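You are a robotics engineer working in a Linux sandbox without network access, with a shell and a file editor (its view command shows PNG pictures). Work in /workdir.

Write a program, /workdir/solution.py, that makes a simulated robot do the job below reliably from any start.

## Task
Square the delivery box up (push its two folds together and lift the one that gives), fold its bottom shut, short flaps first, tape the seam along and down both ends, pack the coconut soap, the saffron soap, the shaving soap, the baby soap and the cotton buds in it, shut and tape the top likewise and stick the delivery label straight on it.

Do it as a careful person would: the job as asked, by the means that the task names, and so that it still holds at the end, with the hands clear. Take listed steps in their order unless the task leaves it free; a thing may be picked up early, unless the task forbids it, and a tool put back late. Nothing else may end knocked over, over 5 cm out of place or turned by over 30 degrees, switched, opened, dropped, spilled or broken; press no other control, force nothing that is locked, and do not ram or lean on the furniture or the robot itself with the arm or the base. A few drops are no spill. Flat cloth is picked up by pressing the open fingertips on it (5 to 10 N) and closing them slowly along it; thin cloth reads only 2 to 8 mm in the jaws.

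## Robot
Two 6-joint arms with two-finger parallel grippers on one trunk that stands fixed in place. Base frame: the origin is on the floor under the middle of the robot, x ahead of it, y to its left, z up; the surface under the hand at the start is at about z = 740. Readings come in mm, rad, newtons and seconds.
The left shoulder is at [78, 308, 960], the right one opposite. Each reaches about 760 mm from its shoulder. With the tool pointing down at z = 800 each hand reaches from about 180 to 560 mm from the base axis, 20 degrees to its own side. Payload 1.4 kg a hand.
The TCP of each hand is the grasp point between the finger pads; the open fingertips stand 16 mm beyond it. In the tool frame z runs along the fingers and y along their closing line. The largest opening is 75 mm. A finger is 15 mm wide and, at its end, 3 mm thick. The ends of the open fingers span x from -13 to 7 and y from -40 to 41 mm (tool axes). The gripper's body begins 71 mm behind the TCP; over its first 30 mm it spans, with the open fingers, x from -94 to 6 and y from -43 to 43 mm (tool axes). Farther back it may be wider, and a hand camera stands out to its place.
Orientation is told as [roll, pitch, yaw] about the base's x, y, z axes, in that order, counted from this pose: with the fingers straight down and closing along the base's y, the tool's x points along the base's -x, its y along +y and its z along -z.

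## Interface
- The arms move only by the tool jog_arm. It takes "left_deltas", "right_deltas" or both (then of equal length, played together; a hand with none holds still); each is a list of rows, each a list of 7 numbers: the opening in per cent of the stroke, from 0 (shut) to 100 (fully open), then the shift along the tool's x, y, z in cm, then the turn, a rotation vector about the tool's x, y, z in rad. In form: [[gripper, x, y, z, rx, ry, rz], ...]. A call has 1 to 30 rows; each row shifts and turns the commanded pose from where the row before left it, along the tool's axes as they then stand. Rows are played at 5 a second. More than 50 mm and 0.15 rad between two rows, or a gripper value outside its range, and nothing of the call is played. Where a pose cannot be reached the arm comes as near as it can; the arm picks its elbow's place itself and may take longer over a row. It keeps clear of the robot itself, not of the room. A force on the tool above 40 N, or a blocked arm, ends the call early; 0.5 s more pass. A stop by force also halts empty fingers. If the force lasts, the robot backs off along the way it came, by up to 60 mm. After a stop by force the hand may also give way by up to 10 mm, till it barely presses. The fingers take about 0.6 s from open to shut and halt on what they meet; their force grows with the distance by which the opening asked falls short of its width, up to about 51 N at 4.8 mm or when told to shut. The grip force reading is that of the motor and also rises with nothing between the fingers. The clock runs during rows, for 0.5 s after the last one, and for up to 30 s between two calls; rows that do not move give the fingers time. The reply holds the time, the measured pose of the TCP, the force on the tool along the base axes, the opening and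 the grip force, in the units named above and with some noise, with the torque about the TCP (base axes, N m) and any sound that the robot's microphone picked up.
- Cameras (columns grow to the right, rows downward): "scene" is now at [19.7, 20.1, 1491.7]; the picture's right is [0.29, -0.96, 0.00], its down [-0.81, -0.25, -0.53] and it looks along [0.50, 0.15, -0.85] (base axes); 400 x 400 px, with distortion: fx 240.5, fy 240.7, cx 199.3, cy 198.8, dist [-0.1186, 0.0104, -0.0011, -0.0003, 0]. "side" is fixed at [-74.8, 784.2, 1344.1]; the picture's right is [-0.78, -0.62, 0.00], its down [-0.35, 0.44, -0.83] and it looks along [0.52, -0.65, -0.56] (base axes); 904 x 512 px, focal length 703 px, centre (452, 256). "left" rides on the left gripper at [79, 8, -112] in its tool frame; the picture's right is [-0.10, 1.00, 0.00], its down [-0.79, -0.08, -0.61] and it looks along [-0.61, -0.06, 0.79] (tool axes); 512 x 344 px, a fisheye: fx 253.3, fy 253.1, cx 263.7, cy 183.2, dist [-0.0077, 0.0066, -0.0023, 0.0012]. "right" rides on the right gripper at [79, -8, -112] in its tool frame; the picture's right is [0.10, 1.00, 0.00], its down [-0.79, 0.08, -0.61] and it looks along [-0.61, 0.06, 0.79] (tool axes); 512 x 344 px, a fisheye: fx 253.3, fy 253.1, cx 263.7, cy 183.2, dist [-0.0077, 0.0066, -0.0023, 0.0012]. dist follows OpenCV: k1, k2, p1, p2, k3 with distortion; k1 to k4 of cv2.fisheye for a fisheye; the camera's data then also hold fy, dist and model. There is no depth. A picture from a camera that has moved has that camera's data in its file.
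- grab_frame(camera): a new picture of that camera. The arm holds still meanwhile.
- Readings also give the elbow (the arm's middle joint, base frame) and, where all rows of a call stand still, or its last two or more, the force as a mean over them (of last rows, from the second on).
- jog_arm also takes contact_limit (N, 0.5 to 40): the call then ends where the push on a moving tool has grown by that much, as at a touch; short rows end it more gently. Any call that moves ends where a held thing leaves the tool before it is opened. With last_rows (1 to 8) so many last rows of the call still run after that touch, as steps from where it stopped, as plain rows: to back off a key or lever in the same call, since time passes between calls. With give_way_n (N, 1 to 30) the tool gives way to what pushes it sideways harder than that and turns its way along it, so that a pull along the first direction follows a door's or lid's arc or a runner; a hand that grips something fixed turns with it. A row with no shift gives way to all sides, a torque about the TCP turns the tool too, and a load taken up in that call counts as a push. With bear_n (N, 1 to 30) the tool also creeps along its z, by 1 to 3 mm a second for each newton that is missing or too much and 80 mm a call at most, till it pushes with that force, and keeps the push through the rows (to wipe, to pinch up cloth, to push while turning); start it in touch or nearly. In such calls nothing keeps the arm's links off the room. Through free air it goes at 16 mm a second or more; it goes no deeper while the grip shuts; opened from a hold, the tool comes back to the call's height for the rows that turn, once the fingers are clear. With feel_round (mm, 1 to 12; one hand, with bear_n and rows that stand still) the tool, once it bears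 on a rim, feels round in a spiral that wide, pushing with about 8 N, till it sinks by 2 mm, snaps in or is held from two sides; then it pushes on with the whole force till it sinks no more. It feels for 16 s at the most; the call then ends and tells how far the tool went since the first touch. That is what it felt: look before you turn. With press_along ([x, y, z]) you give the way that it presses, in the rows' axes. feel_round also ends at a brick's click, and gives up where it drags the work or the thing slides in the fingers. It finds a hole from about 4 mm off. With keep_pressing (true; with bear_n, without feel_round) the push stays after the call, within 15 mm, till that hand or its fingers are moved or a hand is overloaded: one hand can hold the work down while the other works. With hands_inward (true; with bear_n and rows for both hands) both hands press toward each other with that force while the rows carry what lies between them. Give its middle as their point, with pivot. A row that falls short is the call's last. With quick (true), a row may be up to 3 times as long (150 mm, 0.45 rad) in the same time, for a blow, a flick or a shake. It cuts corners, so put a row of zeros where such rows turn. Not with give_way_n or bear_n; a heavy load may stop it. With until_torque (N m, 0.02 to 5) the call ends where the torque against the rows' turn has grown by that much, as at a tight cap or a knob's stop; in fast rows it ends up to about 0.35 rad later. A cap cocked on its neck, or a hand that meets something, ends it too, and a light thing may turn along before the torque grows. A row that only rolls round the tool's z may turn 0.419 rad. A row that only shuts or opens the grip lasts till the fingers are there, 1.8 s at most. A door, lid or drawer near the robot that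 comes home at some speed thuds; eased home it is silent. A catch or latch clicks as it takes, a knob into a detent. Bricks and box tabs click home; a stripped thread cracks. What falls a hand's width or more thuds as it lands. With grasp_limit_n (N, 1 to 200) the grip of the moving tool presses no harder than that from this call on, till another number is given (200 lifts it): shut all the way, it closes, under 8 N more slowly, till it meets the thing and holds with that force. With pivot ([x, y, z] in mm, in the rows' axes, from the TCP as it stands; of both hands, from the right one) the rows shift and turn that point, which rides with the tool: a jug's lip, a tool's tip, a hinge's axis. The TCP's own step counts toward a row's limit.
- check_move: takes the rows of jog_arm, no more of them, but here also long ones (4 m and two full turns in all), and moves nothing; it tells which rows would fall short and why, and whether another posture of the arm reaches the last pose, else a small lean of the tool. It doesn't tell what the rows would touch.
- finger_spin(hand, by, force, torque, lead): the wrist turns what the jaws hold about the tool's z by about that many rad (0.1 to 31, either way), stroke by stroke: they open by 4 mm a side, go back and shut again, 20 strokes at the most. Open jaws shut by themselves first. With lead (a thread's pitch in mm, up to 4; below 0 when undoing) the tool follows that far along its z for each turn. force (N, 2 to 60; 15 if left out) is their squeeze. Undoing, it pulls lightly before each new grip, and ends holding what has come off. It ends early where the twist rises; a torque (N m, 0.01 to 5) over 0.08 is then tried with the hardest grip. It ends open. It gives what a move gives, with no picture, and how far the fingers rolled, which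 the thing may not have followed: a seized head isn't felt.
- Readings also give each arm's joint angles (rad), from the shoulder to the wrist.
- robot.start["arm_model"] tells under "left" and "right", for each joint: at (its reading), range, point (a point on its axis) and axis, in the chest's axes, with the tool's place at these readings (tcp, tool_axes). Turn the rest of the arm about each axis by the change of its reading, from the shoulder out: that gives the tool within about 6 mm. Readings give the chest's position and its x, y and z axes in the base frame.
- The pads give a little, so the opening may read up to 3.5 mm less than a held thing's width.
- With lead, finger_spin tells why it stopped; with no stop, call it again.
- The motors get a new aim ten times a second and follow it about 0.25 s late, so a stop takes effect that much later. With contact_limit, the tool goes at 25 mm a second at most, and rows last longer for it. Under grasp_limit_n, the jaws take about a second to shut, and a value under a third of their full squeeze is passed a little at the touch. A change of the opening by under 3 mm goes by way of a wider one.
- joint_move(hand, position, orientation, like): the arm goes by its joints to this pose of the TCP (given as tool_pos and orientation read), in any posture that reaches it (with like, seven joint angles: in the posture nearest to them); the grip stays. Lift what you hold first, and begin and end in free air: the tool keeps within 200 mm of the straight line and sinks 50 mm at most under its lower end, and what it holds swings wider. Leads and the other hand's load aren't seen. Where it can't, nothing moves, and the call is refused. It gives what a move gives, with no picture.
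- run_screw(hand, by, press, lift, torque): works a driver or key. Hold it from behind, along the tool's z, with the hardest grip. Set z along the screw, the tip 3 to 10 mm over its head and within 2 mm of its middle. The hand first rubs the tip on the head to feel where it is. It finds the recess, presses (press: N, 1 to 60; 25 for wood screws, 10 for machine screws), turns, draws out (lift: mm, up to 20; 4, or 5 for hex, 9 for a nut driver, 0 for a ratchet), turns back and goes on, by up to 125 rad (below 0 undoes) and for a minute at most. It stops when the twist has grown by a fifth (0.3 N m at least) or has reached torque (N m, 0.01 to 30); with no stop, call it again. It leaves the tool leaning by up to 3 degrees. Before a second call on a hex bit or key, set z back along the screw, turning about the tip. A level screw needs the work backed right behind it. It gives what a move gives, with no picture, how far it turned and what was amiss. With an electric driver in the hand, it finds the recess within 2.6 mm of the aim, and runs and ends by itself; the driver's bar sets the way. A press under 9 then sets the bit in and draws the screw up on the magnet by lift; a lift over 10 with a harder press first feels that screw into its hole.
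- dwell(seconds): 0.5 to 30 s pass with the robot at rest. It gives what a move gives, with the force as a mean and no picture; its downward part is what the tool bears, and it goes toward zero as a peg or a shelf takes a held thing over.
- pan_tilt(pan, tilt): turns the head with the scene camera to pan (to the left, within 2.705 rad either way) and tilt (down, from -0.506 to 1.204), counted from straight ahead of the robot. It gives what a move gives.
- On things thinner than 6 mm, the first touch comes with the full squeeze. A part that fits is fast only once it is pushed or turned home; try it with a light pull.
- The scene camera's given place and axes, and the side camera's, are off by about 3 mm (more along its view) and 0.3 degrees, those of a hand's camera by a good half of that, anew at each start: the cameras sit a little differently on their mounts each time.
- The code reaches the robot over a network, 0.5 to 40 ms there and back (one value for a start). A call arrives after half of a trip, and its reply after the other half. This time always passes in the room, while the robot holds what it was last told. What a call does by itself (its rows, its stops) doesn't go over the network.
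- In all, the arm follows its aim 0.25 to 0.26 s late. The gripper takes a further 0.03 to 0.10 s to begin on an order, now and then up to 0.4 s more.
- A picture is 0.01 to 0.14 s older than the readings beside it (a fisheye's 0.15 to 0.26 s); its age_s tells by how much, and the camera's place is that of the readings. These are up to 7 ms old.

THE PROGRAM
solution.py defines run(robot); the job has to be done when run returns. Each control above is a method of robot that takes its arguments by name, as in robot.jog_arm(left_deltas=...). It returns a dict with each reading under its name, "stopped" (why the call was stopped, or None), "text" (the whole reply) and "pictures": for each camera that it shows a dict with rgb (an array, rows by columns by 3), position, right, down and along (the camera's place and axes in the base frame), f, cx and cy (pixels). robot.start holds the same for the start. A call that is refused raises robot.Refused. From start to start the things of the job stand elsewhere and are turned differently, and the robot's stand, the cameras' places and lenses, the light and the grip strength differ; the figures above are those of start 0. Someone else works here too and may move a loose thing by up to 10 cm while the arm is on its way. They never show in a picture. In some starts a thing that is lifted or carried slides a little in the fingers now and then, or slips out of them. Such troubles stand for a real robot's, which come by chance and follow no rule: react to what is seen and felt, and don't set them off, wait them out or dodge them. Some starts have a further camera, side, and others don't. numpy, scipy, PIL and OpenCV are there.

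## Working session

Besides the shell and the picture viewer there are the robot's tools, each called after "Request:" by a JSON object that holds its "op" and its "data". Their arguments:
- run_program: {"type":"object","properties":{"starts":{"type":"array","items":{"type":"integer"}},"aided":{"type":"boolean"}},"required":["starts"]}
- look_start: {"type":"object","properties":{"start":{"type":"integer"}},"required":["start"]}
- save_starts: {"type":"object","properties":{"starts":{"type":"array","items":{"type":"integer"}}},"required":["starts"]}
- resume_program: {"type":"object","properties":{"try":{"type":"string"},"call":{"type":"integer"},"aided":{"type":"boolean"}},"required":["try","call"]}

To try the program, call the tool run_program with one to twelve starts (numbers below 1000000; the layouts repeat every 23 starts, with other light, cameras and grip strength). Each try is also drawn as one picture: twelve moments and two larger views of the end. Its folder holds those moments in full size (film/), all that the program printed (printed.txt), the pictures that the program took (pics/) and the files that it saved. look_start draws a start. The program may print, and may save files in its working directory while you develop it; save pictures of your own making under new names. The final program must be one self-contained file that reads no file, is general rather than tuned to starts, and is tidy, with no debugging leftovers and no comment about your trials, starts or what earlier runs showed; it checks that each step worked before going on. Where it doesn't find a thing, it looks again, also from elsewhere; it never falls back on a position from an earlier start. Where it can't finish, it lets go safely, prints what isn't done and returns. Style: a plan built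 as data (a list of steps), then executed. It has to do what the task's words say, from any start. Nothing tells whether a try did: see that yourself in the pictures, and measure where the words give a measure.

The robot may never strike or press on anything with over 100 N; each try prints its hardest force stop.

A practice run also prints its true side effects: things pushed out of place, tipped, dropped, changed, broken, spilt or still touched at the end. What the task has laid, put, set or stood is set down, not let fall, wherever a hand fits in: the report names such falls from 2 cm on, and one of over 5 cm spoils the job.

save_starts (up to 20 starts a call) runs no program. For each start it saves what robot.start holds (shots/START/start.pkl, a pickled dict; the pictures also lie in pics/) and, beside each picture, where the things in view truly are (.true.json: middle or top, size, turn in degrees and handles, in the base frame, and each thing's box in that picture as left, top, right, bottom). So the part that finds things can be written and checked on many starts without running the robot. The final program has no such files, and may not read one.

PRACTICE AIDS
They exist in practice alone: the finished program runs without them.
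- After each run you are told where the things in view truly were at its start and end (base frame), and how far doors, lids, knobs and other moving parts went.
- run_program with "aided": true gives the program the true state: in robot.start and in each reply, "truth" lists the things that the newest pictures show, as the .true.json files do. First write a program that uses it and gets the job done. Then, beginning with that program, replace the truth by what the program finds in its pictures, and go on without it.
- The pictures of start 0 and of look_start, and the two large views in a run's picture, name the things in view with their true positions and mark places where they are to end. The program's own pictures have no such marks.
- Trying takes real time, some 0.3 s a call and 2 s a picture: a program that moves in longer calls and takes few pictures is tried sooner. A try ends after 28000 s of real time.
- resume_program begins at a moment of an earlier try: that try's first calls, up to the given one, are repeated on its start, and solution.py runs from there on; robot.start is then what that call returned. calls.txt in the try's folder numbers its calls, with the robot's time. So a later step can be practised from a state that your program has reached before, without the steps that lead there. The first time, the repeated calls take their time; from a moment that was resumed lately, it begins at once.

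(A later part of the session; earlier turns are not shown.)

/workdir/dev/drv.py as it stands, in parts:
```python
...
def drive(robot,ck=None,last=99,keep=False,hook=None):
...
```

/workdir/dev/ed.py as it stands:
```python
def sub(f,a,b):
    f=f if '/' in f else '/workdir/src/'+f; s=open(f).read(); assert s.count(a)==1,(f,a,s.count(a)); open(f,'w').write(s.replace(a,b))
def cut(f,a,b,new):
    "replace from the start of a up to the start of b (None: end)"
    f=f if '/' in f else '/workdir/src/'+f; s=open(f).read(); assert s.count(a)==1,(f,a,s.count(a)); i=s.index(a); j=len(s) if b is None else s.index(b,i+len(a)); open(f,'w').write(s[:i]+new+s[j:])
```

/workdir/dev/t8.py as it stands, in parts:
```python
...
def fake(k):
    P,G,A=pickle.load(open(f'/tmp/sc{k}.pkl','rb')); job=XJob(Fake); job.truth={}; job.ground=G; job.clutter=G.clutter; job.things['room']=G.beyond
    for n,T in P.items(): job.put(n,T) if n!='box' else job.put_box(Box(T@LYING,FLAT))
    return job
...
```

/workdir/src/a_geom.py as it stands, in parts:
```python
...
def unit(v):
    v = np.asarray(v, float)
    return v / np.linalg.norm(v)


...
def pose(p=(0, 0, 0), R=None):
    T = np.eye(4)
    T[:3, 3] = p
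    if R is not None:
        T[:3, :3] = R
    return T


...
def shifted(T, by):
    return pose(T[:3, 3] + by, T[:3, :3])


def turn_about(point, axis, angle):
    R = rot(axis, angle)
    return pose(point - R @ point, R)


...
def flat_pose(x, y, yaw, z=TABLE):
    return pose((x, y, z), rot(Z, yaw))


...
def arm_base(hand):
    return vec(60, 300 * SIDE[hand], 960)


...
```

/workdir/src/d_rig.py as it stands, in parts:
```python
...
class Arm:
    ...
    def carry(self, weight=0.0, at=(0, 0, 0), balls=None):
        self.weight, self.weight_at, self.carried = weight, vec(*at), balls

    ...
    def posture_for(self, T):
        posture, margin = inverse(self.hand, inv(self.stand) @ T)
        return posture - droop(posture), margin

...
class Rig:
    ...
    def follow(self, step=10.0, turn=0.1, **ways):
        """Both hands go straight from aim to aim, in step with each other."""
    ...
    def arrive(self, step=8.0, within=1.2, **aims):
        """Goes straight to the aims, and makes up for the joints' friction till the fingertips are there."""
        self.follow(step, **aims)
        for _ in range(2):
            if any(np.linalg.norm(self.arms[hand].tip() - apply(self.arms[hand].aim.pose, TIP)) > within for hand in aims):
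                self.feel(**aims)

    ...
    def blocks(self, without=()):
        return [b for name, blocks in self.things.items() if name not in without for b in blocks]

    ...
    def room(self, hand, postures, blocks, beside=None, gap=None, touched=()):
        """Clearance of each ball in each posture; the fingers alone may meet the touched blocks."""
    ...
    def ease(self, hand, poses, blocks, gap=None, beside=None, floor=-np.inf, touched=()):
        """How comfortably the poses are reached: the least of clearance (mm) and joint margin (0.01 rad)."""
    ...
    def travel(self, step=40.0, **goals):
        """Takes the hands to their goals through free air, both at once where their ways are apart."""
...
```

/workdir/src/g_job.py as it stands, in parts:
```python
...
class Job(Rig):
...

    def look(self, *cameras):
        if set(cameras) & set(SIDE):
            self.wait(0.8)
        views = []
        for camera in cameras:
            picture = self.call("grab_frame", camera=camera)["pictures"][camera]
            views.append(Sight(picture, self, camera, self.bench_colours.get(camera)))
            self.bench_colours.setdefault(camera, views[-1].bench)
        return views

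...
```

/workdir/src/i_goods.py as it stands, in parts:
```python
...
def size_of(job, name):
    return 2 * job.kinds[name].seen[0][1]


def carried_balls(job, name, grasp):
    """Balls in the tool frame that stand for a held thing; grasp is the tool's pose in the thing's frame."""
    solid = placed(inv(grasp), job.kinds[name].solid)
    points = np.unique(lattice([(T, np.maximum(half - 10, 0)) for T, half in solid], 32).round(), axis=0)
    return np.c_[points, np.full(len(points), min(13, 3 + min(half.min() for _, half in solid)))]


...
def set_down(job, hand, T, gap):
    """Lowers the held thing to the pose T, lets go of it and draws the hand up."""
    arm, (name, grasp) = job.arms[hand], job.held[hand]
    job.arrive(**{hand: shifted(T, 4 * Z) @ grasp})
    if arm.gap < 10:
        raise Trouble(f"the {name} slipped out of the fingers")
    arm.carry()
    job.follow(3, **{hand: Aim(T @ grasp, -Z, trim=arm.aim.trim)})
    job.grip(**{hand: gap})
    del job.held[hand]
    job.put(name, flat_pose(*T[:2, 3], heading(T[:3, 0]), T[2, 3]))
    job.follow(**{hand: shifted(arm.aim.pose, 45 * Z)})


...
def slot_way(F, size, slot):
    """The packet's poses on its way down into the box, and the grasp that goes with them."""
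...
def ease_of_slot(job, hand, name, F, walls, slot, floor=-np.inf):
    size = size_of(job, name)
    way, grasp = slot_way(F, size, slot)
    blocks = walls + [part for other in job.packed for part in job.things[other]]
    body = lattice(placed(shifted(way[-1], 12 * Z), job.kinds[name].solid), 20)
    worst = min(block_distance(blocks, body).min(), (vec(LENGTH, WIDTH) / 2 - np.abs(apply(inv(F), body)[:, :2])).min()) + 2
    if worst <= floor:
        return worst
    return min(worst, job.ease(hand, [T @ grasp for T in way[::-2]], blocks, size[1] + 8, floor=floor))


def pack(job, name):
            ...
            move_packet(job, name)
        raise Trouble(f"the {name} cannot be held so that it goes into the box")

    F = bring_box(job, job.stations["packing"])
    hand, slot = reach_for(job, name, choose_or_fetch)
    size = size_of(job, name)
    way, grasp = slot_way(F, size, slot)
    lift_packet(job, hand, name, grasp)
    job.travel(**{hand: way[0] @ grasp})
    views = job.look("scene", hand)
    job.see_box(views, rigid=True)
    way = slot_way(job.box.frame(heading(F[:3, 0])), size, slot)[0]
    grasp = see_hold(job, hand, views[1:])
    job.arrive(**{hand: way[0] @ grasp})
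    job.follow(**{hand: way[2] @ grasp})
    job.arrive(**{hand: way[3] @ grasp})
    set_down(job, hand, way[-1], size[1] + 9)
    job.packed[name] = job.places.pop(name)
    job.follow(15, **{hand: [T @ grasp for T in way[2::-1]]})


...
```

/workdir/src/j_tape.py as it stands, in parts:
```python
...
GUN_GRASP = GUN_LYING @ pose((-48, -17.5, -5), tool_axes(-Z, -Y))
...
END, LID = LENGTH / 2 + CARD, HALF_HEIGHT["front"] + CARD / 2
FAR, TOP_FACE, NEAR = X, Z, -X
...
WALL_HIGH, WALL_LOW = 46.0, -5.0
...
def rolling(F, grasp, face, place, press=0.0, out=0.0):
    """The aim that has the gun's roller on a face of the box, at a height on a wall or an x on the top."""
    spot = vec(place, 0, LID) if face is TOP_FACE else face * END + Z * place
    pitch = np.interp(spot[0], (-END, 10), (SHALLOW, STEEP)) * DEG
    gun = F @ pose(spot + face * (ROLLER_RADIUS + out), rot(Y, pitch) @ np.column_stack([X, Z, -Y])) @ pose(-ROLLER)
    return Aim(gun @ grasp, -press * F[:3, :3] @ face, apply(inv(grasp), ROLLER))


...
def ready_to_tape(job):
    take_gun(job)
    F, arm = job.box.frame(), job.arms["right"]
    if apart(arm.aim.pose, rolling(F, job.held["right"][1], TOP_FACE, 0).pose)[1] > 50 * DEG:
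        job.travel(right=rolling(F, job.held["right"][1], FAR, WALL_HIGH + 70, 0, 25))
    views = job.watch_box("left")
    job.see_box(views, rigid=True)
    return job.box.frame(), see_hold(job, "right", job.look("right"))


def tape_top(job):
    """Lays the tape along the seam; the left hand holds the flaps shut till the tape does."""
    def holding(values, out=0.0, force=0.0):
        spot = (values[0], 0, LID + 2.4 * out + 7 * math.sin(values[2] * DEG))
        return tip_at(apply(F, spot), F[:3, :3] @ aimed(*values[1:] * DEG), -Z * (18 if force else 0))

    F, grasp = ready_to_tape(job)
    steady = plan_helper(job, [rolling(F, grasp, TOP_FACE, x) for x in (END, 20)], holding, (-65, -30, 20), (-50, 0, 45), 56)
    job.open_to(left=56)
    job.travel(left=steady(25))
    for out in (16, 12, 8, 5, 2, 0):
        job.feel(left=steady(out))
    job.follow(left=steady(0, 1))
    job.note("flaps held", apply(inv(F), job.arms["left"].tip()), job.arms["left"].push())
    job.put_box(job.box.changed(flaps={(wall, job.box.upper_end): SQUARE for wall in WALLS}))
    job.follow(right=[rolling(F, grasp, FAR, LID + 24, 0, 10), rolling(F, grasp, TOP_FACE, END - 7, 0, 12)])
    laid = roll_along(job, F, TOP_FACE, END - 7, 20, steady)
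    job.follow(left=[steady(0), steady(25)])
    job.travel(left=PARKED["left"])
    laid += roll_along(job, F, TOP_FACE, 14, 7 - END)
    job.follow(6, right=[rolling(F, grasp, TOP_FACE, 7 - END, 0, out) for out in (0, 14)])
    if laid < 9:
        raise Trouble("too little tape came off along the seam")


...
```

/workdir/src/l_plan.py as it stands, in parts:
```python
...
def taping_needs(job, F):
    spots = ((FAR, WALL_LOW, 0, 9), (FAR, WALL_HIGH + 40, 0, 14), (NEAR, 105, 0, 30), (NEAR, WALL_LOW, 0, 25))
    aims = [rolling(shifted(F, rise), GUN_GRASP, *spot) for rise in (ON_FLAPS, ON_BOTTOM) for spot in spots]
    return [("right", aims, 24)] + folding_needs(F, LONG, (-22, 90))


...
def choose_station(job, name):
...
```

```bash
cd /workdir; cat src/k_label.py src/l_plan.py; cat dev/drv.py dev/t8.py dev/ed.py dev/sh.py
```

```text
from j_tape import *

# ----------------------------------------------------------------------------------------------
# The label
# ----------------------------------------------------------------------------------------------


def label_approach(job):
    """The hand, and its pose in the label's frame, that best takes the corner which overhangs the feeder."""
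    L, options = job.places["feeder"] @ LABEL_ON_FEEDER, []
    blocks, feeder = job.blocks(["feeder", "box", *GOODS]), placed(job.places["feeder"], FEEDER)
    blocks += Box(job.stations["taping"], SQUARE, {(wall, end): SQUARE for wall in WALLS for end in (BOTTOM, TOP)}).blocks
    for hand, s in SIDE.items():
        def approach(values):
            R = aimed(-s * values[0] * DEG, values[1] * DEG, -s * math.copysign(SQUARE, values[2]))
            return pose((-39, 28 * s, 0), R) @ pose((0, 0, -4))

        def score(values, floor):
            T = L @ approach(values)
            ease = min(job.ease(hand, [T, T @ pose((0, 0, -40))], blocks, 20), 2 * job.ease(hand, [T], feeder, 0))
            return min(8, ease) - abs(values[0] - 70) / 15 - abs(values[1] - 45) / 10

        ease, values = best_choice(score, (40, 28, -1), (110, 65, 1), [(70, 45, 1), (70, 38, 1)], 200, 7.5)
        options.append((ease, hand, approach(values)))
        job.note("label", hand, ease, values)
    return max(options, key=lambda option: option[0])[1:]


def take_label(job):
    if job.held:
        return
    job.travel(**PARKED)
    kind, screens = job.kinds["feeder"], job.blocks(["feeder"])
    views = job.look("scene")
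    seen, score = kind.refine(views, job.places["feeder"], screens)
    if score < SURE:
        job.locate("feeder", views)
    hand, approach = label_approach(job)
    arm, upper = job.arms[hand], np.sign(approach[2, 1])

    def jaws(gap):
        return job.places["feeder"] @ LABEL_ON_FEEDER @ approach @ pose((0, upper * gap / 2, 0))

    aside = -25 * unit(jaws(0)[:3, 2] * (1, 1, 0))
    job.open_to(**{hand: STROKE})
    job.travel(**{hand: job.above(hand, jaws(0), 80)})
    seen, score = kind.refine(job.look(hand), job.places["feeder"], screens, (12, 6, 3))
    job.note("label seen", score, apart(seen, job.places["feeder"]))
    if score < SURE:
        raise Trouble("the label does not show on the feeder")
    job.put("feeder", seen)
    job.open_to(**{hand: 36})
    job.follow(**{hand: [shifted(jaws(36), aside + 25 * Z), shifted(jaws(36), aside)]})
    job.arrive(6, **{hand: jaws(36)})
    for gap in (20, 10, 0):
        job.open_to(**{hand: gap})
        job.follow(4, **{hand: jaws(gap)})
    job.follow(4, **{hand: shifted(jaws(0), 30 * Z)})
    job.follow(7, **{hand: shifted(jaws(0), 100 * Z)})
    job.note("label gap", arm.gap)
    normal = upper * approach[:3, 1]
    into_jaws = turn_about(approach[:3, 3] + 4 * approach[:3, 2], unit(np.cross(normal, Z)), math.acos(normal[2]))
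    hold(job, hand, "label", into_jaws @ approach, 0, np.zeros(3))
    job.things["feeder"] = placed(seen, FEEDER)


def label_place(job):
    """The middle of the front top flap, with the label's length along the seam."""
    F = job.box.frame()
    return F @ pose((0, -36 * np.sign(job.box.pose[:3, 1] @ F[:3, 1]), LID))


def stick_label(job):
    """Lays the label's free edge on the box, presses it on with the other hand and lets go of the rest."""
    take_label(job)
    hand = next(iter(job.held))
    helper, s = job.other(hand).hand, SIDE[hand]

    def laid(tilt, height=0.0):
        return shifted(label_place(job) @ turn_about(-29 * s * Y, X, s * tilt * DEG) @ job.held[hand][1], height * Z)

    def pressing(values, x, y, height=0.0, force=0.0):
        D = label_place(job)
        spot = apply(D, (x, s * y, height + 7 * math.sin(values[1] * DEG)))
        return tip_at(spot, D[:3, :3] @ aimed(s * values[0] * DEG, values[1] * DEG), -force * Z)

    job.see_box(job.watch_box(helper), rigid=True)
    job.travel(**{hand: laid(20, 35)})
    target = label_place(job)[:3, 3] + 40 * Z
    job.travel(**{helper: job.view_of(helper, target, sorted(-s * vec(70, 150)), (40, 70), (220, 290))})
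    views = job.look("scene", helper)
    job.see_box(views, rigid=True)
    grasp = see_hold(job, hand, views)
    if contrast(views, placed(job.arms[hand].tool() @ inv(grasp), LABEL), "white")[0] < 0.4:
        del job.held[hand]
        raise Trouble("the label is not between the fingers")
    job.arms[hand].carry()
    blocks = job.blocks(["box"])
    tilt = max(range(10, 31, 2), key=lambda tilt: min(6, job.ease(hand, [laid(tilt)], blocks, 12)) - tilt / 10)
    beside = job.arms[hand].body(job.arms[hand].posture_for(laid(tilt))[0], 12)
    ease, values = best_choice(lambda values, floor: job.ease(helper, [pressing(values, 8, -18), pressing(values, 8, -18, 30)],
                                                              blocks, 45, beside, floor), (75, 10), (105, 50), tries=60, enough=25)
    job.note("label tilt", tilt, ease, values)
    job.open_to(**{helper: 45})
    job.arrive(**{hand: laid(tilt, 8)})
    job.travel(**{helper: pressing(values, 8, -18, 35)})
    job.arrive(3, 0.8, **{hand: laid(tilt, 3)})
    job.feel(3, **{hand: laid(tilt, -1)})
    job.follow(5, **{helper: [pressing(values, 8, -18), pressing(values, 8, -18, 0, 12)]})
    job.wait(1)
    free = shifted(laid(tilt), 5 * Z)
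    away = -unit(free[:3, 2] * (1, 1, 0))
    job.open_to(**{hand: 12})
    job.follow(**{hand: free})
    del job.held[hand]
    job.follow(4, **{hand: shifted(free, 40 * away)})
    job.follow(**{hand: shifted(free, 60 * away + 50 * Z)})
    for x, y, last in ((-16, 18, (8, -18)), (16, 18, (-16, 18)), (-16, -10, (16, 18))):
        job.follow(6, **{helper: [pressing(values, *last), pressing(values, *last, 18), pressing(values, x, y, 18),
                                  pressing(values, x, y), pressing(values, x, y, 0, 10)]})
    job.follow(**{helper: [pressing(values, x, y), pressing(values, x, y, 40)]})


def check_label(job):
    views = job.watch_box()
    job.see_box(views, rigid=True)
    D = label_place(job)
    kind = Kind("white", placed(pose((0, 0, D[2, 3] - TABLE)), LABEL), range(0, 180, 10))
    T, score = kind.find(views, where=block_distance(job.box.blocks, FLOOR + 5 * Z) < 10)
    skew = wrap(heading(T[:3, 0]) - heading(D[:3, 0]), math.pi) / DEG
    job.note("label", score, skew, (T - D)[:2, 3])
    if score < SURE or abs(skew) > 8:
        raise Trouble("the label does not show straight on the box")
from k_label import *

# ----------------------------------------------------------------------------------------------
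# Choosing where on the bench each part of the job is done
# ----------------------------------------------------------------------------------------------

ON_FLAPS, ON_BOTTOM = Z * (HALF_HEIGHT["front"] + FLAP), Z * LID


def squaring_needs(job, F):
    pitch = squaring_pitch(job, F)
    stages = [at_folds(F, pitch, 2, 0, 0, 16, 13), at_folds(F, pitch, *OPENING[-1]), at_folds(F, pitch, 90, 0, 0, 16, 25)]
    return [(hand, aims, 0) for hand, aims in both(stages).items()]


def folding_needs(F, sides, folds):
    return [(hand, [on_flap(H, fold) for fold in folds], 50) for rise in (ON_FLAPS, ON_BOTTOM)
            for hand, H in facing_hinges(shifted(F, rise), sides).items()]


def taping_needs(job, F):
    spots = ((FAR, WALL_LOW, 0, 9), (FAR, WALL_HIGH + 40, 0, 14), (NEAR, 105, 0, 30), (NEAR, WALL_LOW, 0, 25))
    aims = [rolling(shifted(F, rise), GUN_GRASP, *spot) for rise in (ON_FLAPS, ON_BOTTOM) for spot in spots]
    return [("right", aims, 24)] + folding_needs(F, LONG, (-22, 90))


def packing_needs(job, F):
    ways = [slot_way(F, size_of(job, name), slot) for name, slot in SLOTS.items()]
    return [("left", [Aim(T @ grasp) for way, grasp in ways for T in way[::4]], 40)]


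# For each station: what the hands need there, half the floor that the box takes (along x and y), how much of that
# may overhang the bench, and the best and the farthest allowed x, y and yaw.
STATIONS = {
    "taping": (taping_needs, (135, 80), 40, (440, 110, 0), (90, 110, 12)),
    "folding": (lambda job, F: folding_needs(F, SHORT, (-22, 117)), (125, 125), 55, (400, 80, 90), (110, 130, 10)),
    "packing": (packing_needs, (125, 125), 65, (400, 110, 70), (110, 140, 30)),
    "squaring": (squaring_needs, (122, 171), 35, (400, 100, 0), (170, 170, 25)),
}


def floor_taken(F, half, height=250):
    return [block(F, (-half[0], -half[1], 20), (half[0], half[1], height))]


def choose_station(job, name):
    needs, half, overhang, best, span = STATIONS[name]
    blocks = job.blocks(["box", *GOODS])
    solids = job.blocks(["box", "table", *GOODS])
    goods = [lattice(job.things[good], 30) for good in GOODS if good in job.places]
    now = job.box.frame()

    def score(values, floor):
        F = flat_pose(values[0], values[1], values[2] * DEG)
        taken = floor_taken(F, half, 150)
        points = lattice(taken, 45)
        cost = np.abs(values - best) @ (0.02, 0.02, 0.1) + sum(block_distance(taken, good).min() < 15 for good in goods)
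        if name == "squaring":
            cost += 0.03 * np.linalg.norm((F - now)[:2, 3]) + 5 * apart(F, now)[1]
        worst = min(16, block_distance(solids, points).min(), job.clutter(points).min(), job.ground.inside(points).min() + overhang + 16)
        for hand, aims, gap in needs(job, F) if worst - cost > floor else ():
            if worst - cost > floor:
                worst = min(worst, job.ease(hand, aims, blocks, gap, floor=floor + cost))
        return worst - cost

    seeds = [best, (*now[:2, 3], heading(now[:3, 0]) / DEG)]
    ease, values = best_choice(score, vec(*best) - span, vec(*best) + span, seeds, 250, 15.5)
    job.note("station", name, ease, values)
    job.stations[name] = flat_pose(values[0], values[1], values[2] * DEG)


def plan_stations(job):
    """Chooses the stations, and maps how far each spot of the bench lies from all that they need."""
    low = np.zeros(FLOOR.shape[:2], np.uint8)
    for name, (needs, half, *_) in STATIONS.items():
        if name == "taping":
            job.arms["right"].carry(balls=carried_balls(job, "gun", GUN_GRASP))
        choose_station(job, name)
        for hand, aims, gap in needs(job, job.stations[name]):
            arm = job.arms[hand]
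            centres, radii = arm.body(np.array([arm.posture_for(aim.pose)[0] for aim in aims]), gap)
            for centre, radius in zip(centres.reshape(-1, 3), np.tile(radii, len(aims))):
                if centre[2] - radius < TABLE + 62:
                    cell = ((centre - FLOOR[0, 0]) / CELL).round().astype(int)
                    cv2.circle(low, (int(cell[1]), int(cell[0])), round(radius / CELL), 1, -1)
        job.arms["right"].carry()
        low |= block_distance(floor_taken(job.stations[name], half), FLOOR + 30 * Z) < 0
    for first, second in (("squaring", "folding"), ("folding", "taping"), ("taping", "packing"), ("packing", "folding")):
        for centre in np.linspace(job.stations[first][:3, 3], job.stations[second][:3, 3], 5):
            low |= np.linalg.norm(FLOOR - centre, axis=-1) < 130
    job.spare_map = CELL * ndimage.distance_transform_edt(low == 0) - 10


def make_room(job):
    """Moves the packets that stand where the box or the hands will be."""
    for name in GOODS:
        if name not in job.packed and (name not in job.places or job.spare(lattice(job.things[name])).min() < 0):
            move_packet(job, name)


# ----------------------------------------------------------------------------------------------
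# The steps
# ----------------------------------------------------------------------------------------------

def square_box(job):
    for _ in range(3):
        job.see_box()
        if job.box.corner > 72 * DEG:
            return
        if job.box.corner < 10 * DEG:
            slide_flat_box(job, job.stations["squaring"])
        square_up(job)
    raise Trouble("the box does not stay open")


def turn_up(job, end, station):
    """Rolls the box over till that end is up."""
    while job.box.upper_end != end:
        tip_forward(job, job.stations[station])
        job.see_box(rigid=end == TOP)


def fold_short_flaps(job):
    F = bring_box(job, job.stations["folding"])
    fold_pair(job, F, SHORT, *((117, 7, 20, 75) if job.packed else (145, 7, 12, 86)))
    if see_flaps(job)[0].min() < 60:
        raise Trouble("a short flap does not stay down")


def tuck_short_flaps(job):
    """Over the goods the short flaps cannot be bent far enough to stay level, so a long flap is laid on them."""
    trap_short_flaps(job, bring_box(job, job.stations["folding"]))
    if see_flaps(job)[1].max() < 22:
        raise Trouble("the long flap does not stay over the short ones")


def fold_long_flaps(job):
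    front_toward = SIDE[label_approach(job)[0]] * Y if job.packed else None
    fold_pair(job, bring_box(job, job.stations["taping"], front_toward), LONG, 90, 14, 20, 53)
    if see_flaps(job)[1].min() < 38:
        raise Trouble("a long flap does not stay down")


def stand_clear(job):
    job.travel(**PARKED)


def taping_steps(end):
    return [(f"tape the {end} seam down its far end", tape_far_end),
            (f"tape the {end} seam along", tape_top),
            (f"tape the {end} seam down its near end", tape_near_end),
            ("put the tape gun back", put_gun_back)]


PLAN = [
    ("find the things", survey),
    ("choose where to work", plan_stations),
    ("make room", make_room),
    ("square the box up", square_box),
    ("stand the box bottom up", turn_up, BOTTOM, "folding"),
    ("fold the bottom's short flaps", fold_short_flaps),
    ("fold the bottom's long flaps", fold_long_flaps),
    *taping_steps("bottom"),
    ("turn the box over", turn_up, TOP, "taping"),
    *[(f"pack the {name}", pack, name) for name in SLOTS],
    ("fold the top's short flaps", fold_short_flaps),
    ("tuck the top's short flaps under", tuck_short_flaps),
    ("fold the top's long flaps", fold_long_flaps),
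    *taping_steps("top"),
    ("stick the label on", stick_label),
    ("check the label", check_label),
    ("take the hands clear", stand_clear),
]
"""development driver: logging, checkpoints, comparison with the truth"""
import sys,os,pickle,time,traceback,glob; sys.path.insert(0,'/workdir/src')
for m in [m for m in sys.modules if m[1:2]=='_' and m[0].isalpha()]: del sys.modules[m]
from l_plan import *
import l_plan
def fmt(w):
    if isinstance(w,np.ndarray):
        if w.shape==(4,4): return '<%.0f %.0f %.0f>'%(*w[:2,3],heading(w[:3,0])/DEG)
        return '['+' '.join(fmt(x) for x in w)+']'
    if isinstance(w,(list,tuple)): return '('+' '.join(fmt(x) for x in w)+')'
    if isinstance(w,dict): return fmt(list(w.values()))
    if isinstance(w,(float,np.floating)): return ('%.0f' if abs(w)>=10 else '%.1f' if abs(w)>=1 else '%.2f')%w
    return str(w)
def say(*w): print(*map(fmt,w),flush=True)
def log(*w): open('log.txt','a').write(' '.join(map(fmt,w))+'\n')
class XJob(Job):
    n=0; t=0
    def call(s,control,**kw):
        r=Job.call(s,control,**kw); s.n+=1; s.t=r.get('t',s.t)
        if control!='grab_frame' and control!='dwell': s.truth={}
        for t in r.get('truth',[]) if control=='grab_frame' else []: s.truth[t['name']]=t
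        odd=[l for l in r['text'].split('\n') if not l.startswith(('t:','left_','right_','chest','head','taken','stops so far','heard: rip')) and 'joints allow' not in l]
        if odd or r['stopped']: log('  !',s.n,control,str(r['stopped'] or odd)[:150])
        return r
    def look(s,*c):
        V=Job.look(s,*c)
        if s.keep: pickle.dump((V,s.dump()),open(f'views{s.n}.pkl','wb'))
        return V
    def dump(s): return {k:v for k,v in s.__dict__.items() if k not in('robot','clutter','ground','spare_map')}
    def note(s,*w):
        if w[0]=='box': w=(w[0],w[1],np.r_[w[2][:2],w[2][2:]/DEG].round().astype(int))
        log('  ',s.n,*w)
    def put_box(s,box):
        Job.put_box(s,box); T=s.truth; e=[]; fl=[]
        for k,(M,h) in box.parts.items():
            n='delivery box'+('' if k=='front' else f' {k} wall' if isinstance(k,str) else f' {k[0]} {"bottom" if k[1]>0 else "top"} flap')
            if n in T and 'centre' in T[n]:
                if isinstance(k,str): e.append(k[0]+fmt((M[:3,3]-T[n]['centre']).round().astype(int)))
                elif k[1]==box.upper_end and 'now' in T[n]: fl.append('%s=%.0f'%(k[0][0],T[n]['now']))
        if e or fl: log('        true:',*e,*fl,[T[n]['now'] for n in T if n.endswith('right wall') and 'now' in T[n]])
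    def put(s,name,P):
        Job.put(s,name,P); t=s.truth.get({'gun':'red tape gun','feeder':'delivery label'}.get(name,name))
        if t: log('        true:',name,(P[:2,3]-t['centre'][:2]).round().astype(int),round(wrap(heading(P[:3,0])/DEG-t['yaw'],90)))
def drive(robot,ck=None,last=99,keep=False,hook=None):
    job=XJob(robot); job.truth={}; first=0
    if ck:
        first=ck[1]; d=pickle.load(open(glob.glob(f'/workdir/runs/{ck[0]}*/ck{first}.pkl')[0],'rb')); job.__dict__.update(d)
        if 't' in robot.start:
            for a in job.arms.values(): a.read(robot.start)
    job.keep=keep
    if hook: hook(job)
    for i,(name,step,*args) in list(enumerate(PLAN))[first:last+1]:
        pickle.dump({k:v for k,v in job.__dict__.items() if k!='robot'},open(f'ck{i}.pkl','wb')); log(f'STEP {i} call {job.n} t {job.t:.0f}:',name); t=time.process_time()
        try:
            if hasattr(l_plan,'attempt'): attempt(job,step,args)
            else: step(job,*args)
        except Exception as e:
            tb=traceback.extract_tb(e.__traceback__); m=f'FAILED step {i} call {job.n}: {e!r} '+' '.join(f'{f.name}:{f.lineno}' for f in tb[1:]); log(m); say(m); return job
        log('   cpu',time.process_time()-t)
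    pickle.dump({k:v for k,v in job.__dict__.items() if k!='robot'},open(f'ck{i+1}.pkl','wb')); log(f'STEP {i+1} call {job.n} t {job.t:.0f}: end'); say('done',job.n,job.t)
    return job
"""offline: stations and make_room plans on the surveyed layouts"""
import sys; sys.path.insert(0,'/workdir/dev')
import drv; from drv import *
drv.log=say
class Fake: start=pickle.load(open('/workdir/shots/4/start.pkl','rb'))
def fake(k):
    P,G,A=pickle.load(open(f'/tmp/sc{k}.pkl','rb')); job=XJob(Fake); job.truth={}; job.ground=G; job.clutter=G.clutter; job.things['room']=G.beyond
    for n,T in P.items(): job.put(n,T) if n!='box' else job.put_box(Box(T@LYING,FLAT))
    return job
if __name__=='__main__':
  for k in eval(sys.argv[1]):
    job=fake(k); t=time.time(); job.note=lambda *w:print(*map(fmt,w[1:]),end=' | '); print(k,fmt(job.box.frame()),end=' '); plan_stations(job); label_approach(job)
    print([n[:3] for n in GOODS if job.spare(lattice(job.things[n])).min()<0],round(time.time()-t))
def sub(f,a,b):
    f=f if '/' in f else '/workdir/src/'+f; s=open(f).read(); assert s.count(a)==1,(f,a,s.count(a)); open(f,'w').write(s.replace(a,b))
def cut(f,a,b,new):
    "replace from the start of a up to the start of b (None: end)"
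    f=f if '/' in f else '/workdir/src/'+f; s=open(f).read(); assert s.count(a)==1,(f,a,s.count(a)); i=s.index(a); j=len(s) if b is None else s.index(b,i+len(a)); open(f,'w').write(s[:i]+new+s[j:])
import sys; sys.path.insert(0,'/workdir/dev')
from x import *
run=sorted(os.listdir('/workdir/runs'))[-1]
a=dict(cam='side',crop=(280,30,680,380),cols=4,scale=1,sel=slice(None),run=run)
for s in sys.argv[1:]:
    k,v=s.split('='); a[k]=v if k in('cam','run','out') else eval(v)
sheet(**a)
```

```bash
cd /workdir; export OMP_NUM_THREADS=1 OPENBLAS_NUM_THREADS=1; ls /tmp/sc*.pkl; cat > /tmp/a.py <<'E'
import sys; sys.path.insert(0,'/workdir/dev')
from t8 import *
job=fake(0); job.arms['right'].carry(balls=carried_balls(job,'gun',GUN_GRASP))
F=flat_pose(440,110,0); blocks=job.blocks(['box',*GOODS])
for hand,aims,gap in taping_needs(job,F):
    for a in aims:
        q,m=job.arms[hand].posture_for(a.pose)
        r=job.room(hand,np.array([q]),blocks,None,gap)
        print(hand,a.pose[:3,3].round(),(q/DEG).round(),round(100*m),r.min().round(),r.argmin())
E
python3 /tmp/a.py
```

```text
/tmp/sc0.pkl
/tmp/sc13.pkl
/tmp/sc16.pkl
/tmp/sc18.pkl
/tmp/sc2.pkl
/tmp/sc21.pkl
/tmp/sc22.pkl
/tmp/sc3.pkl
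/tmp/sc5.pkl
/tmp/sc6.pkl
/tmp/sc7.pkl
/tmp/sc9.pkl
right [ 584.  115. 1048.] [ 26.  61.  42. -13.  64.  -4.] 12 63.0 169
right [ 589.  115. 1139.] [25. 65. 14. 10. 65. -4.] -23 81.0 172
right [ 189.  115. 1127.] [ 68. -16. 132. -27.  22. -43.] 75 80.0 44
right [ 194.  115. 1017.] [ 67.  -1. 149. -58.  23. -43.] 45 85.0 44
right [584. 115. 978.] [ 26.  64.  52. -27.  64.  -4.] 26 16.0 169
right [ 589.  115. 1069.] [25. 65. 29. -5. 65. -4.] 2 81.0 172
right [ 189.  115. 1058.] [ 68.  -9. 144. -45.  22. -43.] 54 80.0 44
right [194. 115. 948.] [ 67.  17. 154. -81.  23. -43.] 12 32.0 169
left [440. 221. 966.] [  6.  29.  82.  80. -60. 103.] 14 109.0 62
left [440. 141. 929.] [-11.  24.  92.  54. -44.  75.] 59 111.0 62
right [440.  -1. 966.] [ 25.  24.  92.  27.  52. -47.] 63 -33.0 171
right [440.  79. 929.] [ 38.  40.  69.  40.  34. -43.] 55 -19.0 169
left [440. 221. 897.] [  6.  32.  93.  66. -60. 103.] 27 107.0 62
left [440. 141. 860.] [-11.  29. 101.  39. -44.  75.] 75 105.0 20
right [440.  -1. 897.] [ 25.  29. 101.  13.  52. -47.] 63 -43.0 157
right [440.  79. 860.] [ 38.  43.  79.  26.  34. -43.] 78 -39.0 171
```

```bash
cd /workdir; grep -n "pitch\|def " dev/y.py | sed -n 1,140p | cut -c1-220 | grep -n -i "pitch\|gun\|roll" | head -40
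```

```text
25:145:def pairway(F,h,thetas,half=71.8,hz=50.6,lean=35,pitch=20,roll=0,f=3.5,r=50,dx=0):
26:146:    s=SIDE[h]; R=F[:3,:3]@rot(X,-s*lean*DEG)@rot(Y,-pitch*DEG)@aimed(0,0,s*roll*DEG); W=[]
29:163:def pair_R(F,lean=35,pitch=20,roll=0): return {h:F[:3,:3]@rot(X,-s*lean*DEG)@rot(Y,-pitch*DEG)@aimed(0,0,s*roll*DEG) for h,s in SIDE.items()}
47:257:def take_gun(g,lay=4):
48:262:def gaim(F,x,z,pitch,push=(0,0,0),y=0): return Aim(F@OLD.gunat((x,y,z),pitch),F[:3,:3]@vec(*push),RAT)
50:271:def taim(F,s,pitch,f=0,out=0,pull=0):
51:272:    x,z,n=tape_point(s,out); return gaim(F,x,z,pitch,n*f+np.cross(Y,n)*pull)
52:273:def roller(g,F): a=g.arms['right']; print('    roller',apply(inv(F)@a.tool(),RAT).round(1),a.push(RAT).round(1),'left',apply(inv(F),g.arms['left'].tip()).round(1),g.arms['left'].push().round(1))
62:310:def roll(g,F,aims,hold=None,most=12,gain=1.0):
69:345:def roll(g,F,aims,hold=None):
76:390:def labelG(p,roll): return pose((-37,-np.clip(p[0]/60,-1,1)*22,0),rot(Y,p[2]*DEG)@aimed(p[0]*DEG,p[1]*DEG,roll*DEG))@pose((0,0,-9))
```

```bash
cd /workdir; export OMP_NUM_THREADS=1 OPENBLAS_NUM_THREADS=1; cat > /tmp/a.py <<'E'
import sys; sys.path.insert(0,'/workdir/dev')
from t8 import *
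job=fake(0); arm=job.arms['right']
spots=((FAR, WALL_LOW, 0, 9), (FAR, LID+14, 0, 8),(TOP_FACE,END-7,0,12),(NEAR, 105, 0, 30), (NEAR, WALL_LOW, 0, 25))
for y in (0,50,100,150):
  for x in (380,410,440,470,500):
    best=max((min(arm.posture_for(rolling(shifted(flat_pose(x,y,a*DEG),rise),GUN_GRASP,*s).pose)[1] for rise in(ON_FLAPS,ON_BOTTOM) for s in spots),a) for a in range(-20,21,4))
    print('%4.0f(%3d)'%(100*best[0],best[1]),end=' ')
  print()
E
python3 /tmp/a.py
```

```text
   8(-20)    8(-20)    9(-20)   11(-20)   13(-20) 
  17(-20)   17(-20)   18(-20)   20(-20)   22(-20) 
  27(-20)   27(-20)   28(-20)   29(-20)   10(-20) 
  38(-20)   38(-20)   39(-20)   17(-20)   -8(-20) 
```

```bash
cd /workdir; export OMP_NUM_THREADS=1 OPENBLAS_NUM_THREADS=1; cat dev/slots.py; cat > /tmp/a.py <<'E'
import sys; sys.path.insert(0,'/workdir/dev')
from t8 import *
job=fake(0); arm=job.arms['left']
F=flat_pose(400,110,70*DEG)
for name,slot in SLOTS.items():
    way,grasp=slot_way(F,size_of(job,name),slot)
    for T in way[::2]:
        q,m=arm.posture_for(T@grasp); q2,m2=job.arms['right'].posture_for(T@grasp); print(name[:4],(T@grasp)[:3,3].round(),(q/DEG).round(),round(100*m),(q2/DEG).round(),round(100*m2))
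E
python3 /tmp/a.py
```

```text
import sys; sys.path.insert(0,'/workdir/dev')
from y import *
from scipy.optimize import minimize
S=[(76,30,52),(76,30,52),(56,34,40),(70,28,48),(80,36,44)]
C=carton(pose((0,0,44)),flaps={(w,-1):np.pi/2 for w in WALLS}); walls=[b for k,b in C.items() if not(isinstance(k,tuple) and k[1]<0)]
def place(s,p):
    x,y,yaw,lean,off,tilt=p; L,W,H=s
    G=flat_pose(x,y,yaw*DEG,W/2*abs(np.sin(lean*DEG)))@pose(R=rot(X,lean*DEG))@pose((0,0,H/2))
    T=G@pose((off,0,H/2-17),aimed(np.pi,-tilt*DEG))@pose(-TIP)
    return G,T
def rim(s): return np.array([(a,b,c) for a in np.linspace(-1,1,7) for b in (-1,0,1) for c in (-1,1)])*s/2
def clear(v,full=False):
    P=v.reshape(5,6); done=[]; o=[]
    for s,p in zip(S,P):
        G,T=place(s,p); hb=hand_balls(s[1]+8); c=apply(T,hb[:,:3]); R=flat_pose(p[0],p[1],p[2]*DEG,s[2]/2)
        r=[(block_distance(walls,c)-hb[:,3]).min(),(vec(100,70)-abs(apply(G,rim(s))[:,:2])).min()+2]
        if done: r+=[(block_distance(done,c)-hb[:,3]).min()+3,min(block_distance(done,apply(G,rim(s))).min(),min(block_distance([(G,vec(*s)/2)],apply(D,rim(2*h))).min() for D,h in done))]
        o+=r; done.append((R,vec(*s)/2))
    o=np.array(o)
    return o if full else -np.log(np.exp(-o/0.7).sum())*0.7
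ML,MT=float(sys.argv[1]),float(sys.argv[2])
seeds={'2+2+c':[(55,40,10,10,0,10),(55,-40,-10,-10,0,10),(-60,40,170,-10,0,18),(-55,-40,190,10,0,14),(0,0,0,0,25,15)],
'2+3':[(55,25,5,5,0,10),(55,-25,-5,-5,0,10),(-64,44,165,-10,0,18),(-58,-44,195,10,0,14),(-35,0,180,0,10,15)],
'2+3b':[(55,25,5,5,0,10),(55,-25,-5,-5,0,10),(-64,0,180,0,0,18),(-58,-44,195,10,0,14),(-50,44,165,-10,10,15)],
'3+2':[(55,44,15,10,0,10),(55,-44,-15,-10,0,10),(62,0,0,0,0,18),(-55,-25,185,5,0,14),(-50,25,175,-5,0,15)]}
B=[b for s in S for b in ((-90,90),(-60,60),(-90,270),(-ML,ML),(-s[0]/2+16,s[0]/2-16),(0,MT+(52-s[2])*.6))]
for n,s in seeds.items():
    r=minimize(lambda v:-clear(v),np.ravel(s).astype(float),bounds=B,method='L-BFGS-B',options=dict(maxiter=60,eps=0.05))
    print(n,clear(r.x,True).round(1)); print(r.x.reshape(5,6).round().astype(int).tolist())
coco [399. 168. 976.] [-29.  38.  58. 100.   2.  81.] -21 [ 48.  65.  14. 104.  16. 158.] -71
coco [399. 168. 886.] [-29.  38.  77.  80.   2.  81.] 14 [ 48.  73.  14.  95.  16. 158.] -71
coco [388. 178. 801.] [-28.  42.  92.  62.   2.  82.] 46 [ 50.  82.  14.  86.  16. 160.] -74
saff [438. 154. 976.] [-30.  17.  88.  60.   5.  81.] 48 [ 53.  64.  14.  95. -14. 161.] -76
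saff [438. 154. 886.] [-30.  21. 104.  41.   5.  81.] 65 [ 53.  72.  14.  86. -14. 161.] -76
saff [453. 155. 801.] [-28.  32. 109.  24.   5.  82.] 63 [ 51.  75.  28.  69. -13. 160.] -73
shav [414. 141. 962.] [-38.  36.  68.  87.  19.  75.] 3 [ 47.  42.  58.  61.  11. 164.] -79
shav [414. 141. 872.] [-38.  39.  83.  68.  19.  75.] 35 [ 47.  45.  74.  42.  11. 164.] -79
shav [413. 148. 787.] [-38.  47.  91.  52.  19.  76.] 63 [ 47.  53.  79.  29.  11. 164.] -81
baby [402.  87. 971.] [-19.  22.  85.  67. -16. -90.] 37 [ 53.  69.  14. 111. -11. -16.] -121
baby [402.  87. 881.] [-19.  26. 100.  48. -16. -90.] 48 [ 53.  77.  14. 103. -11. -16.] -95
baby [413.  77. 796.] [-20.  38. 103.  33. -16. -91.] 47 [ 52.  85.  14.  95. -11. -17.] -79
cott [382.  83. 967.] [-20.  31.  74.  83. -19. -86.] 9 [ 51.  70.  14. 116.   1. -16.] -127
cott [382.  83. 877.] [-20.  35.  89.  64. -19. -86.] 42 [ 51.  78.  14. 109.   1. -16.] -102
cott [367.  83. 792.] [-21.  41. 100.  46. -19. -87.] 55 [ 52.  86.  14. 101.   1. -15.] -80
```

```bash
cd /workdir; export OMP_NUM_THREADS=1 OPENBLAS_NUM_THREADS=1; PYTHONPATH=dev python3 - <<'E'
from ed import *
sub('g_job.py','''    def look(self, *cameras):''','''    def eased(self, hand, T):
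        """The pose, with the fingers swung away from the shoulder as far as the wrist needs it."""
        across = unit(np.cross(T[:3, 3] - arm_base(hand), Z))
        poses = [turn_about(T[:3, 3], across, swing * DEG) @ T for swing in range(0, 31, 3)]
        return max(poses, key=lambda T: min(0.1, self.arms[hand].posture_for(T)[1]))

    def look(self, *cameras):''')
sub('i_goods.py','''job.ease(hand, [T @ grasp for T in way[::-2]], blocks''','''job.ease(hand, [T @ grasp for T in way[:1:-1]], blocks''')
sub('i_goods.py','''    job.travel(**{hand: way[0] @ grasp})''','''    job.travel(**{hand: job.eased(hand, way[0] @ grasp)})''')
sub('i_goods.py','''    job.arrive(**{hand: way[0] @ grasp})
    job.follow(**{hand: way[2] @ grasp})''','''    job.follow(**{hand: [job.eased(hand, T @ grasp) for T in way[:3]]})''')
sub('i_goods.py','''[T @ grasp for T in way[2::-1]]})''','''[job.eased(hand, T @ grasp) for T in way[2::-1]]})''')
sub('l_plan.py','''[(hand, aims, 0) for hand''','''[(hand, aims, 0, None) for hand''')
sub('l_plan.py','''for fold in folds], 50) for rise''','''for fold in folds], 50, None) for rise''')
sub('l_plan.py','''(FAR, WALL_HIGH + 40, 0, 14)''','''(FAR, LID + 20, 0, 10)''')
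sub('l_plan.py','''[("right", aims, 24)]''','''[("right", aims, 24, carried_balls(job, "gun", GUN_GRASP))]''')
sub('l_plan.py','''for T in way[::4]], 40)]''','''for T in way[2::2]], 40, None)]''')
sub('l_plan.py','''        for hand, aims, gap in needs(job, F) if worst - cost > floor else ():
            if worst - cost > floor:
                worst = min(worst, job.ease(hand, aims, blocks, gap, floor=floor + cost))
''','''        for hand, aims, gap, carried in needs(job, F) if worst - cost > floor else ():
            if worst - cost > floor:
                job.arms[hand].carry(balls=carried)
                worst = min(worst, job.ease(hand, aims, blocks, gap, floor=floor + cost))
                job.arms[hand].carry()
''')
cut('l_plan.py','''        if name == "taping":''','''            centres, radii = arm.body''','''        choose_station(job, name)
        for hand, aims, gap, carried in needs(job, job.stations[name]):
            arm = job.arms[hand]
            arm.carry(balls=carried)
''')
sub('l_plan.py','''        job.arms["right"].carry()
''','''            arm.carry()
''')
sub('j_tape.py','''rolling(F, grasp, FAR, LID + 24, 0, 10)''','''rolling(F, grasp, FAR, LID + 20, 0, 10)''')
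sub('j_tape.py','''FAR, WALL_HIGH + 70, 0, 25))''','''FAR, WALL_HIGH, 0, 25))''')
E
python3 dev/t8.py [5,2,6,16,7,9] > /tmp/o1 & python3 dev/t8.py [13,0,3,18,21,22] > /tmp/o2; wait; cat /tmp/o1 /tmp/o2 | cut -c1-330
```

```text
5 <309 96 -3> taping 9.7 [393 128 0.78] | folding 15 [347 81 91] | packing 15 [380 109 70] | squaring 13 [347 108 0.58] | left 5.4 [87 34 0.50] | right 4.7 [86 28 0.64] | ['bab'] 4
2 <361 -11 1> taping 8.7 [417 105 -2.0] | folding 14 [363 76 90] | packing 13 [349 110 70] | squaring 11 [353 21 0.21] | left 8.0 [70 45 1.0] | right 8.0 [70 45 1.0] | ['saf', 'sha', 'bab'] 3
6 <472 17 4> taping 4.6 [472 35 -7.6] | folding 15 [446 73 90] | packing 5.7 [454 248 79] | squaring 11 [465 81 0.83] | left 7.7 [66 45 -0.87] | right 8.0 [70 45 1.0] | ['coc', 'saf', 'sha'] 3
16 <549 24 27> taping 3.3 [478 22 -8.3] | folding 15 [448 76 90] | packing 3.7 [460 250 77] | squaring 8.1 [519 56 0.42] | left 8.0 [70 45 1.0] | right 8.0 [70 45 1.0] | ['coc', 'saf', 'sha', 'bab'] 4
7 <355 -37 -16> taping 7.5 [419 102 -2.6] | folding 15 [385 23 90] | packing 14 [380 110 70] | squaring 9.5 [390 -9.7 2.2] | left 8.0 [70 45 1.0] | right 8.0 [70 45 1.0] | ['saf', 'sha', 'bab'] 4
9 <326 -8 12> taping 7.3 [420 104 -2.4] | folding 14 [357 45 90] | packing 13 [343 99 70] | squaring 11 [333 -2.8 0.04] | left 8.0 [70 45 1.0] | right 8.0 [70 45 1.0] | ['coc', 'saf', 'sha', 'bab', 'cot'] 3
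13 <479 62 6> taping -1.3 [463 16 -1.7] | folding 15 [454 79 91] | packing 6.1 [461 250 77] | squaring 13 [472 69 1.2] | left 6.7 [51 46 0.31] | right 8.0 [70 45 1.0] | ['coc'] 4
0 <354 110 1> taping 11 [393 123 -0.04] | folding 16 [400 80 90] | packing 16 [391 110 70] | squaring 11 [378 176 2.1] | left 8.0 [70 45 1.0] | right 8.0 [70 45 1.0] | ['sha'] 3
3 <474 86 19> taping 11 [406 118 -0.56] | folding 16 [400 80 90] | packing 16 [391 110 70] | squaring 9.1 [421 133 0.67] | left 8.0 [70 45 1.0] | right 8.0 [70 45 1.0] | ['coc', 'saf'] 2
18 <507 104 10> taping 10 [409 114 -1.1] | folding 15 [400 80 90] | packing 15 [392 110 70] | squaring 11 [457 99 2.3] | left 8.0 [70 45 1.0] | right 8.0 [70 45 1.0] | ['saf'] 3
21 <395 104 -22> taping 11 [407 116 -0.71] | folding 16 [400 80 90] | packing 16 [387 107 71] | squaring 14 [400 112 -0.99] | left 8.0 [70 45 1.0] | right 8.0 [70 45 1.0] | ['bab'] 2
22 <505 27 1> taping 10 [424 96 -3.2] | folding 16 [400 80 90] | packing 13 [399 119 83] | squaring 10 [447 89 0.24] | left 8.0 [70 45 1.0] | right 8.0 [70 45 1.0] | ['saf'] 3
```

```bash
cd /workdir; cat >> src/l_plan.py <<'E'
E
cat > dev/go.sh <<'E'
#!/bin/bash
# usage: go.sh 'drive args'
cat > /workdir/solution.py <<EOF
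import sys; sys.path.insert(0,'/workdir/dev')
sys.modules.pop('drv',None)
from drv import *
def run(robot): drive(robot,$1)
EOF
E
chmod +x dev/go.sh; dev/go.sh 'keep=True'
```

```text
(no output)
```

Request:
{"op": "run_program", "data": {"starts": [0], "aided": true}}

```text
start 0: the program crashed; ended at 0 s after 0 calls; force stops 0; side effects: none; picture: runs/058_start0/film.png
truly, at the start (base frame, mm): delivery box middle [358.0, 175.0, 742.0], turned -89.0 degrees; coconut soap middle [277.0, 392.0, 766.0], turned -56.0 degrees; delivery box inside top [313.0, 174.0, 813.0], turned -89.0 degrees; saffron soap middle [357.0, 453.0, 766.0], turned -81.0 degrees; shaving soap middle [365.0, 361.0, 760.0], turned 25.0 degrees; baby soap middle [513.0, 462.0, 764.0], turned 101.0 degrees; cotton buds middle [598.0, 399.0, 762.0], turned 103.0 degrees; delivery label middle [360.0, -126.0, 815.0], turned -88.0 degrees; delivery box back bottom flap middle [273.0, 34.0, 751.0], turned to 0.0 degrees (shut 90.0, open 0.0); delivery box back wall middle [359.0, 35.0, 751.0], turned to 178.0 degrees (shut 90.0, open 0.0); display hook middle [352.0, 542.0, 751.0], turned -87.0 degrees; delivery box front bottom flap middle [271.0, 174.0, 742.0], turned to 0.0 degrees (shut 90.0, open 0.0); label feeder middle [398.0, -125.0, 777.0], turned -88.0 degrees; delivery box back top flap middle [446.0, 36.0, 751.0], turned to 0.0 degrees (shut 90.0, open 0.0); red price ticket middle [465.0, 535.0, 755.0], turned -87.0 degrees; delivery box left bottom flap middle [275.0, 204.0, 748.0], turned to 0.0 degrees (shut 90.0, open 0.0)
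truly, at the end (base frame, mm): delivery box middle [358.0, 175.0, 742.0], turned -89.0 degrees; coconut soap middle [277.0, 392.0, 766.0], turned -56.0 degrees; delivery box inside top [313.0, 174.0, 813.0], turned -89.0 degrees; saffron soap middle [357.0, 453.0, 766.0], turned -81.0 degrees; shaving soap middle [365.0, 361.0, 760.0], turned 25.0 degrees; baby soap middle [513.0, 462.0, 764.0], turned 101.0 degrees; cotton buds middle [598.0, 399.0, 762.0], turned 103.0 degrees; delivery label middle [360.0, -126.0, 815.0], turned -88.0 degrees; delivery box back bottom flap middle [273.0, 34.0, 751.0], turned to 0.0 degrees (shut 90.0, open 0.0); delivery box back wall middle [359.0, 35.0, 751.0], turned to 178.0 degrees (shut 90.0, open 0.0); display hook middle [352.0, 542.0, 751.0], turned -87.0 degrees; delivery box front bottom flap middle [271.0, 174.0, 742.0], turned to 0.0 degrees (shut 90.0, open 0.0); label feeder middle [398.0, -125.0, 777.0], turned -88.0 degrees; delivery box back top flap middle [446.0, 36.0, 751.0], turned to 0.0 degrees (shut 90.0, open 0.0); red price ticket middle [465.0, 535.0, 755.0], turned -87.0 degrees; delivery box left bottom flap middle [275.0, 204.0, 748.0], turned to 0.0 degrees (shut 90.0, open 0.0)
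truly, parts that move: delivery box back bottom flap turns from 90 (shut) to 0 (open) degrees: 0 at the start, 0 to 0 on the way, 0 at the end; delivery box back wall turns from 90 (shut) to 0 (open) degrees: 178 at the start, 178 to 178 on the way, 178 at the end; delivery box front bottom flap turns from 90 (shut) to 0 (open) degrees: 0 at the start, 0 to 0 on the way, 0 at the end; delivery box back top flap turns from 90 (shut) to 0 (open) degrees: 0 at the start, 0 to 0 on the way, 0 at the end; delivery box left bottom flap turns from 90 (shut) to 0 (open) degrees: 0 at the start, 0 to 0 on the way, 0 at the end
Traceback (most recent call last):
  File "solution.py", line 4, in run
    def run(robot): drive(robot,keep=True)
                    ~~~~~^^^^^^^^^^^^^^^^^
  File "/workdir/dev/drv.py", line 53, in drive
    pickle.dump({k:v for k,v in job.__dict__.items() if k!='robot'},open(f'ck{i}.pkl','wb')); log(f'STEP {i} call {job.n} t {job.t:.0f}:',name); t=time.process_time()
    ~~~~~~~~~~~^^^^^^^^^^^^^^^^^^^^^^^^^^^^^^^^^^^^^^^^^^^^^^^^^^^^^^^^^^^^^^^^^^^^^^^^^^^^^
AttributeError: Can't get local object 'Rig.__init__.<locals>.<lambda>'
```

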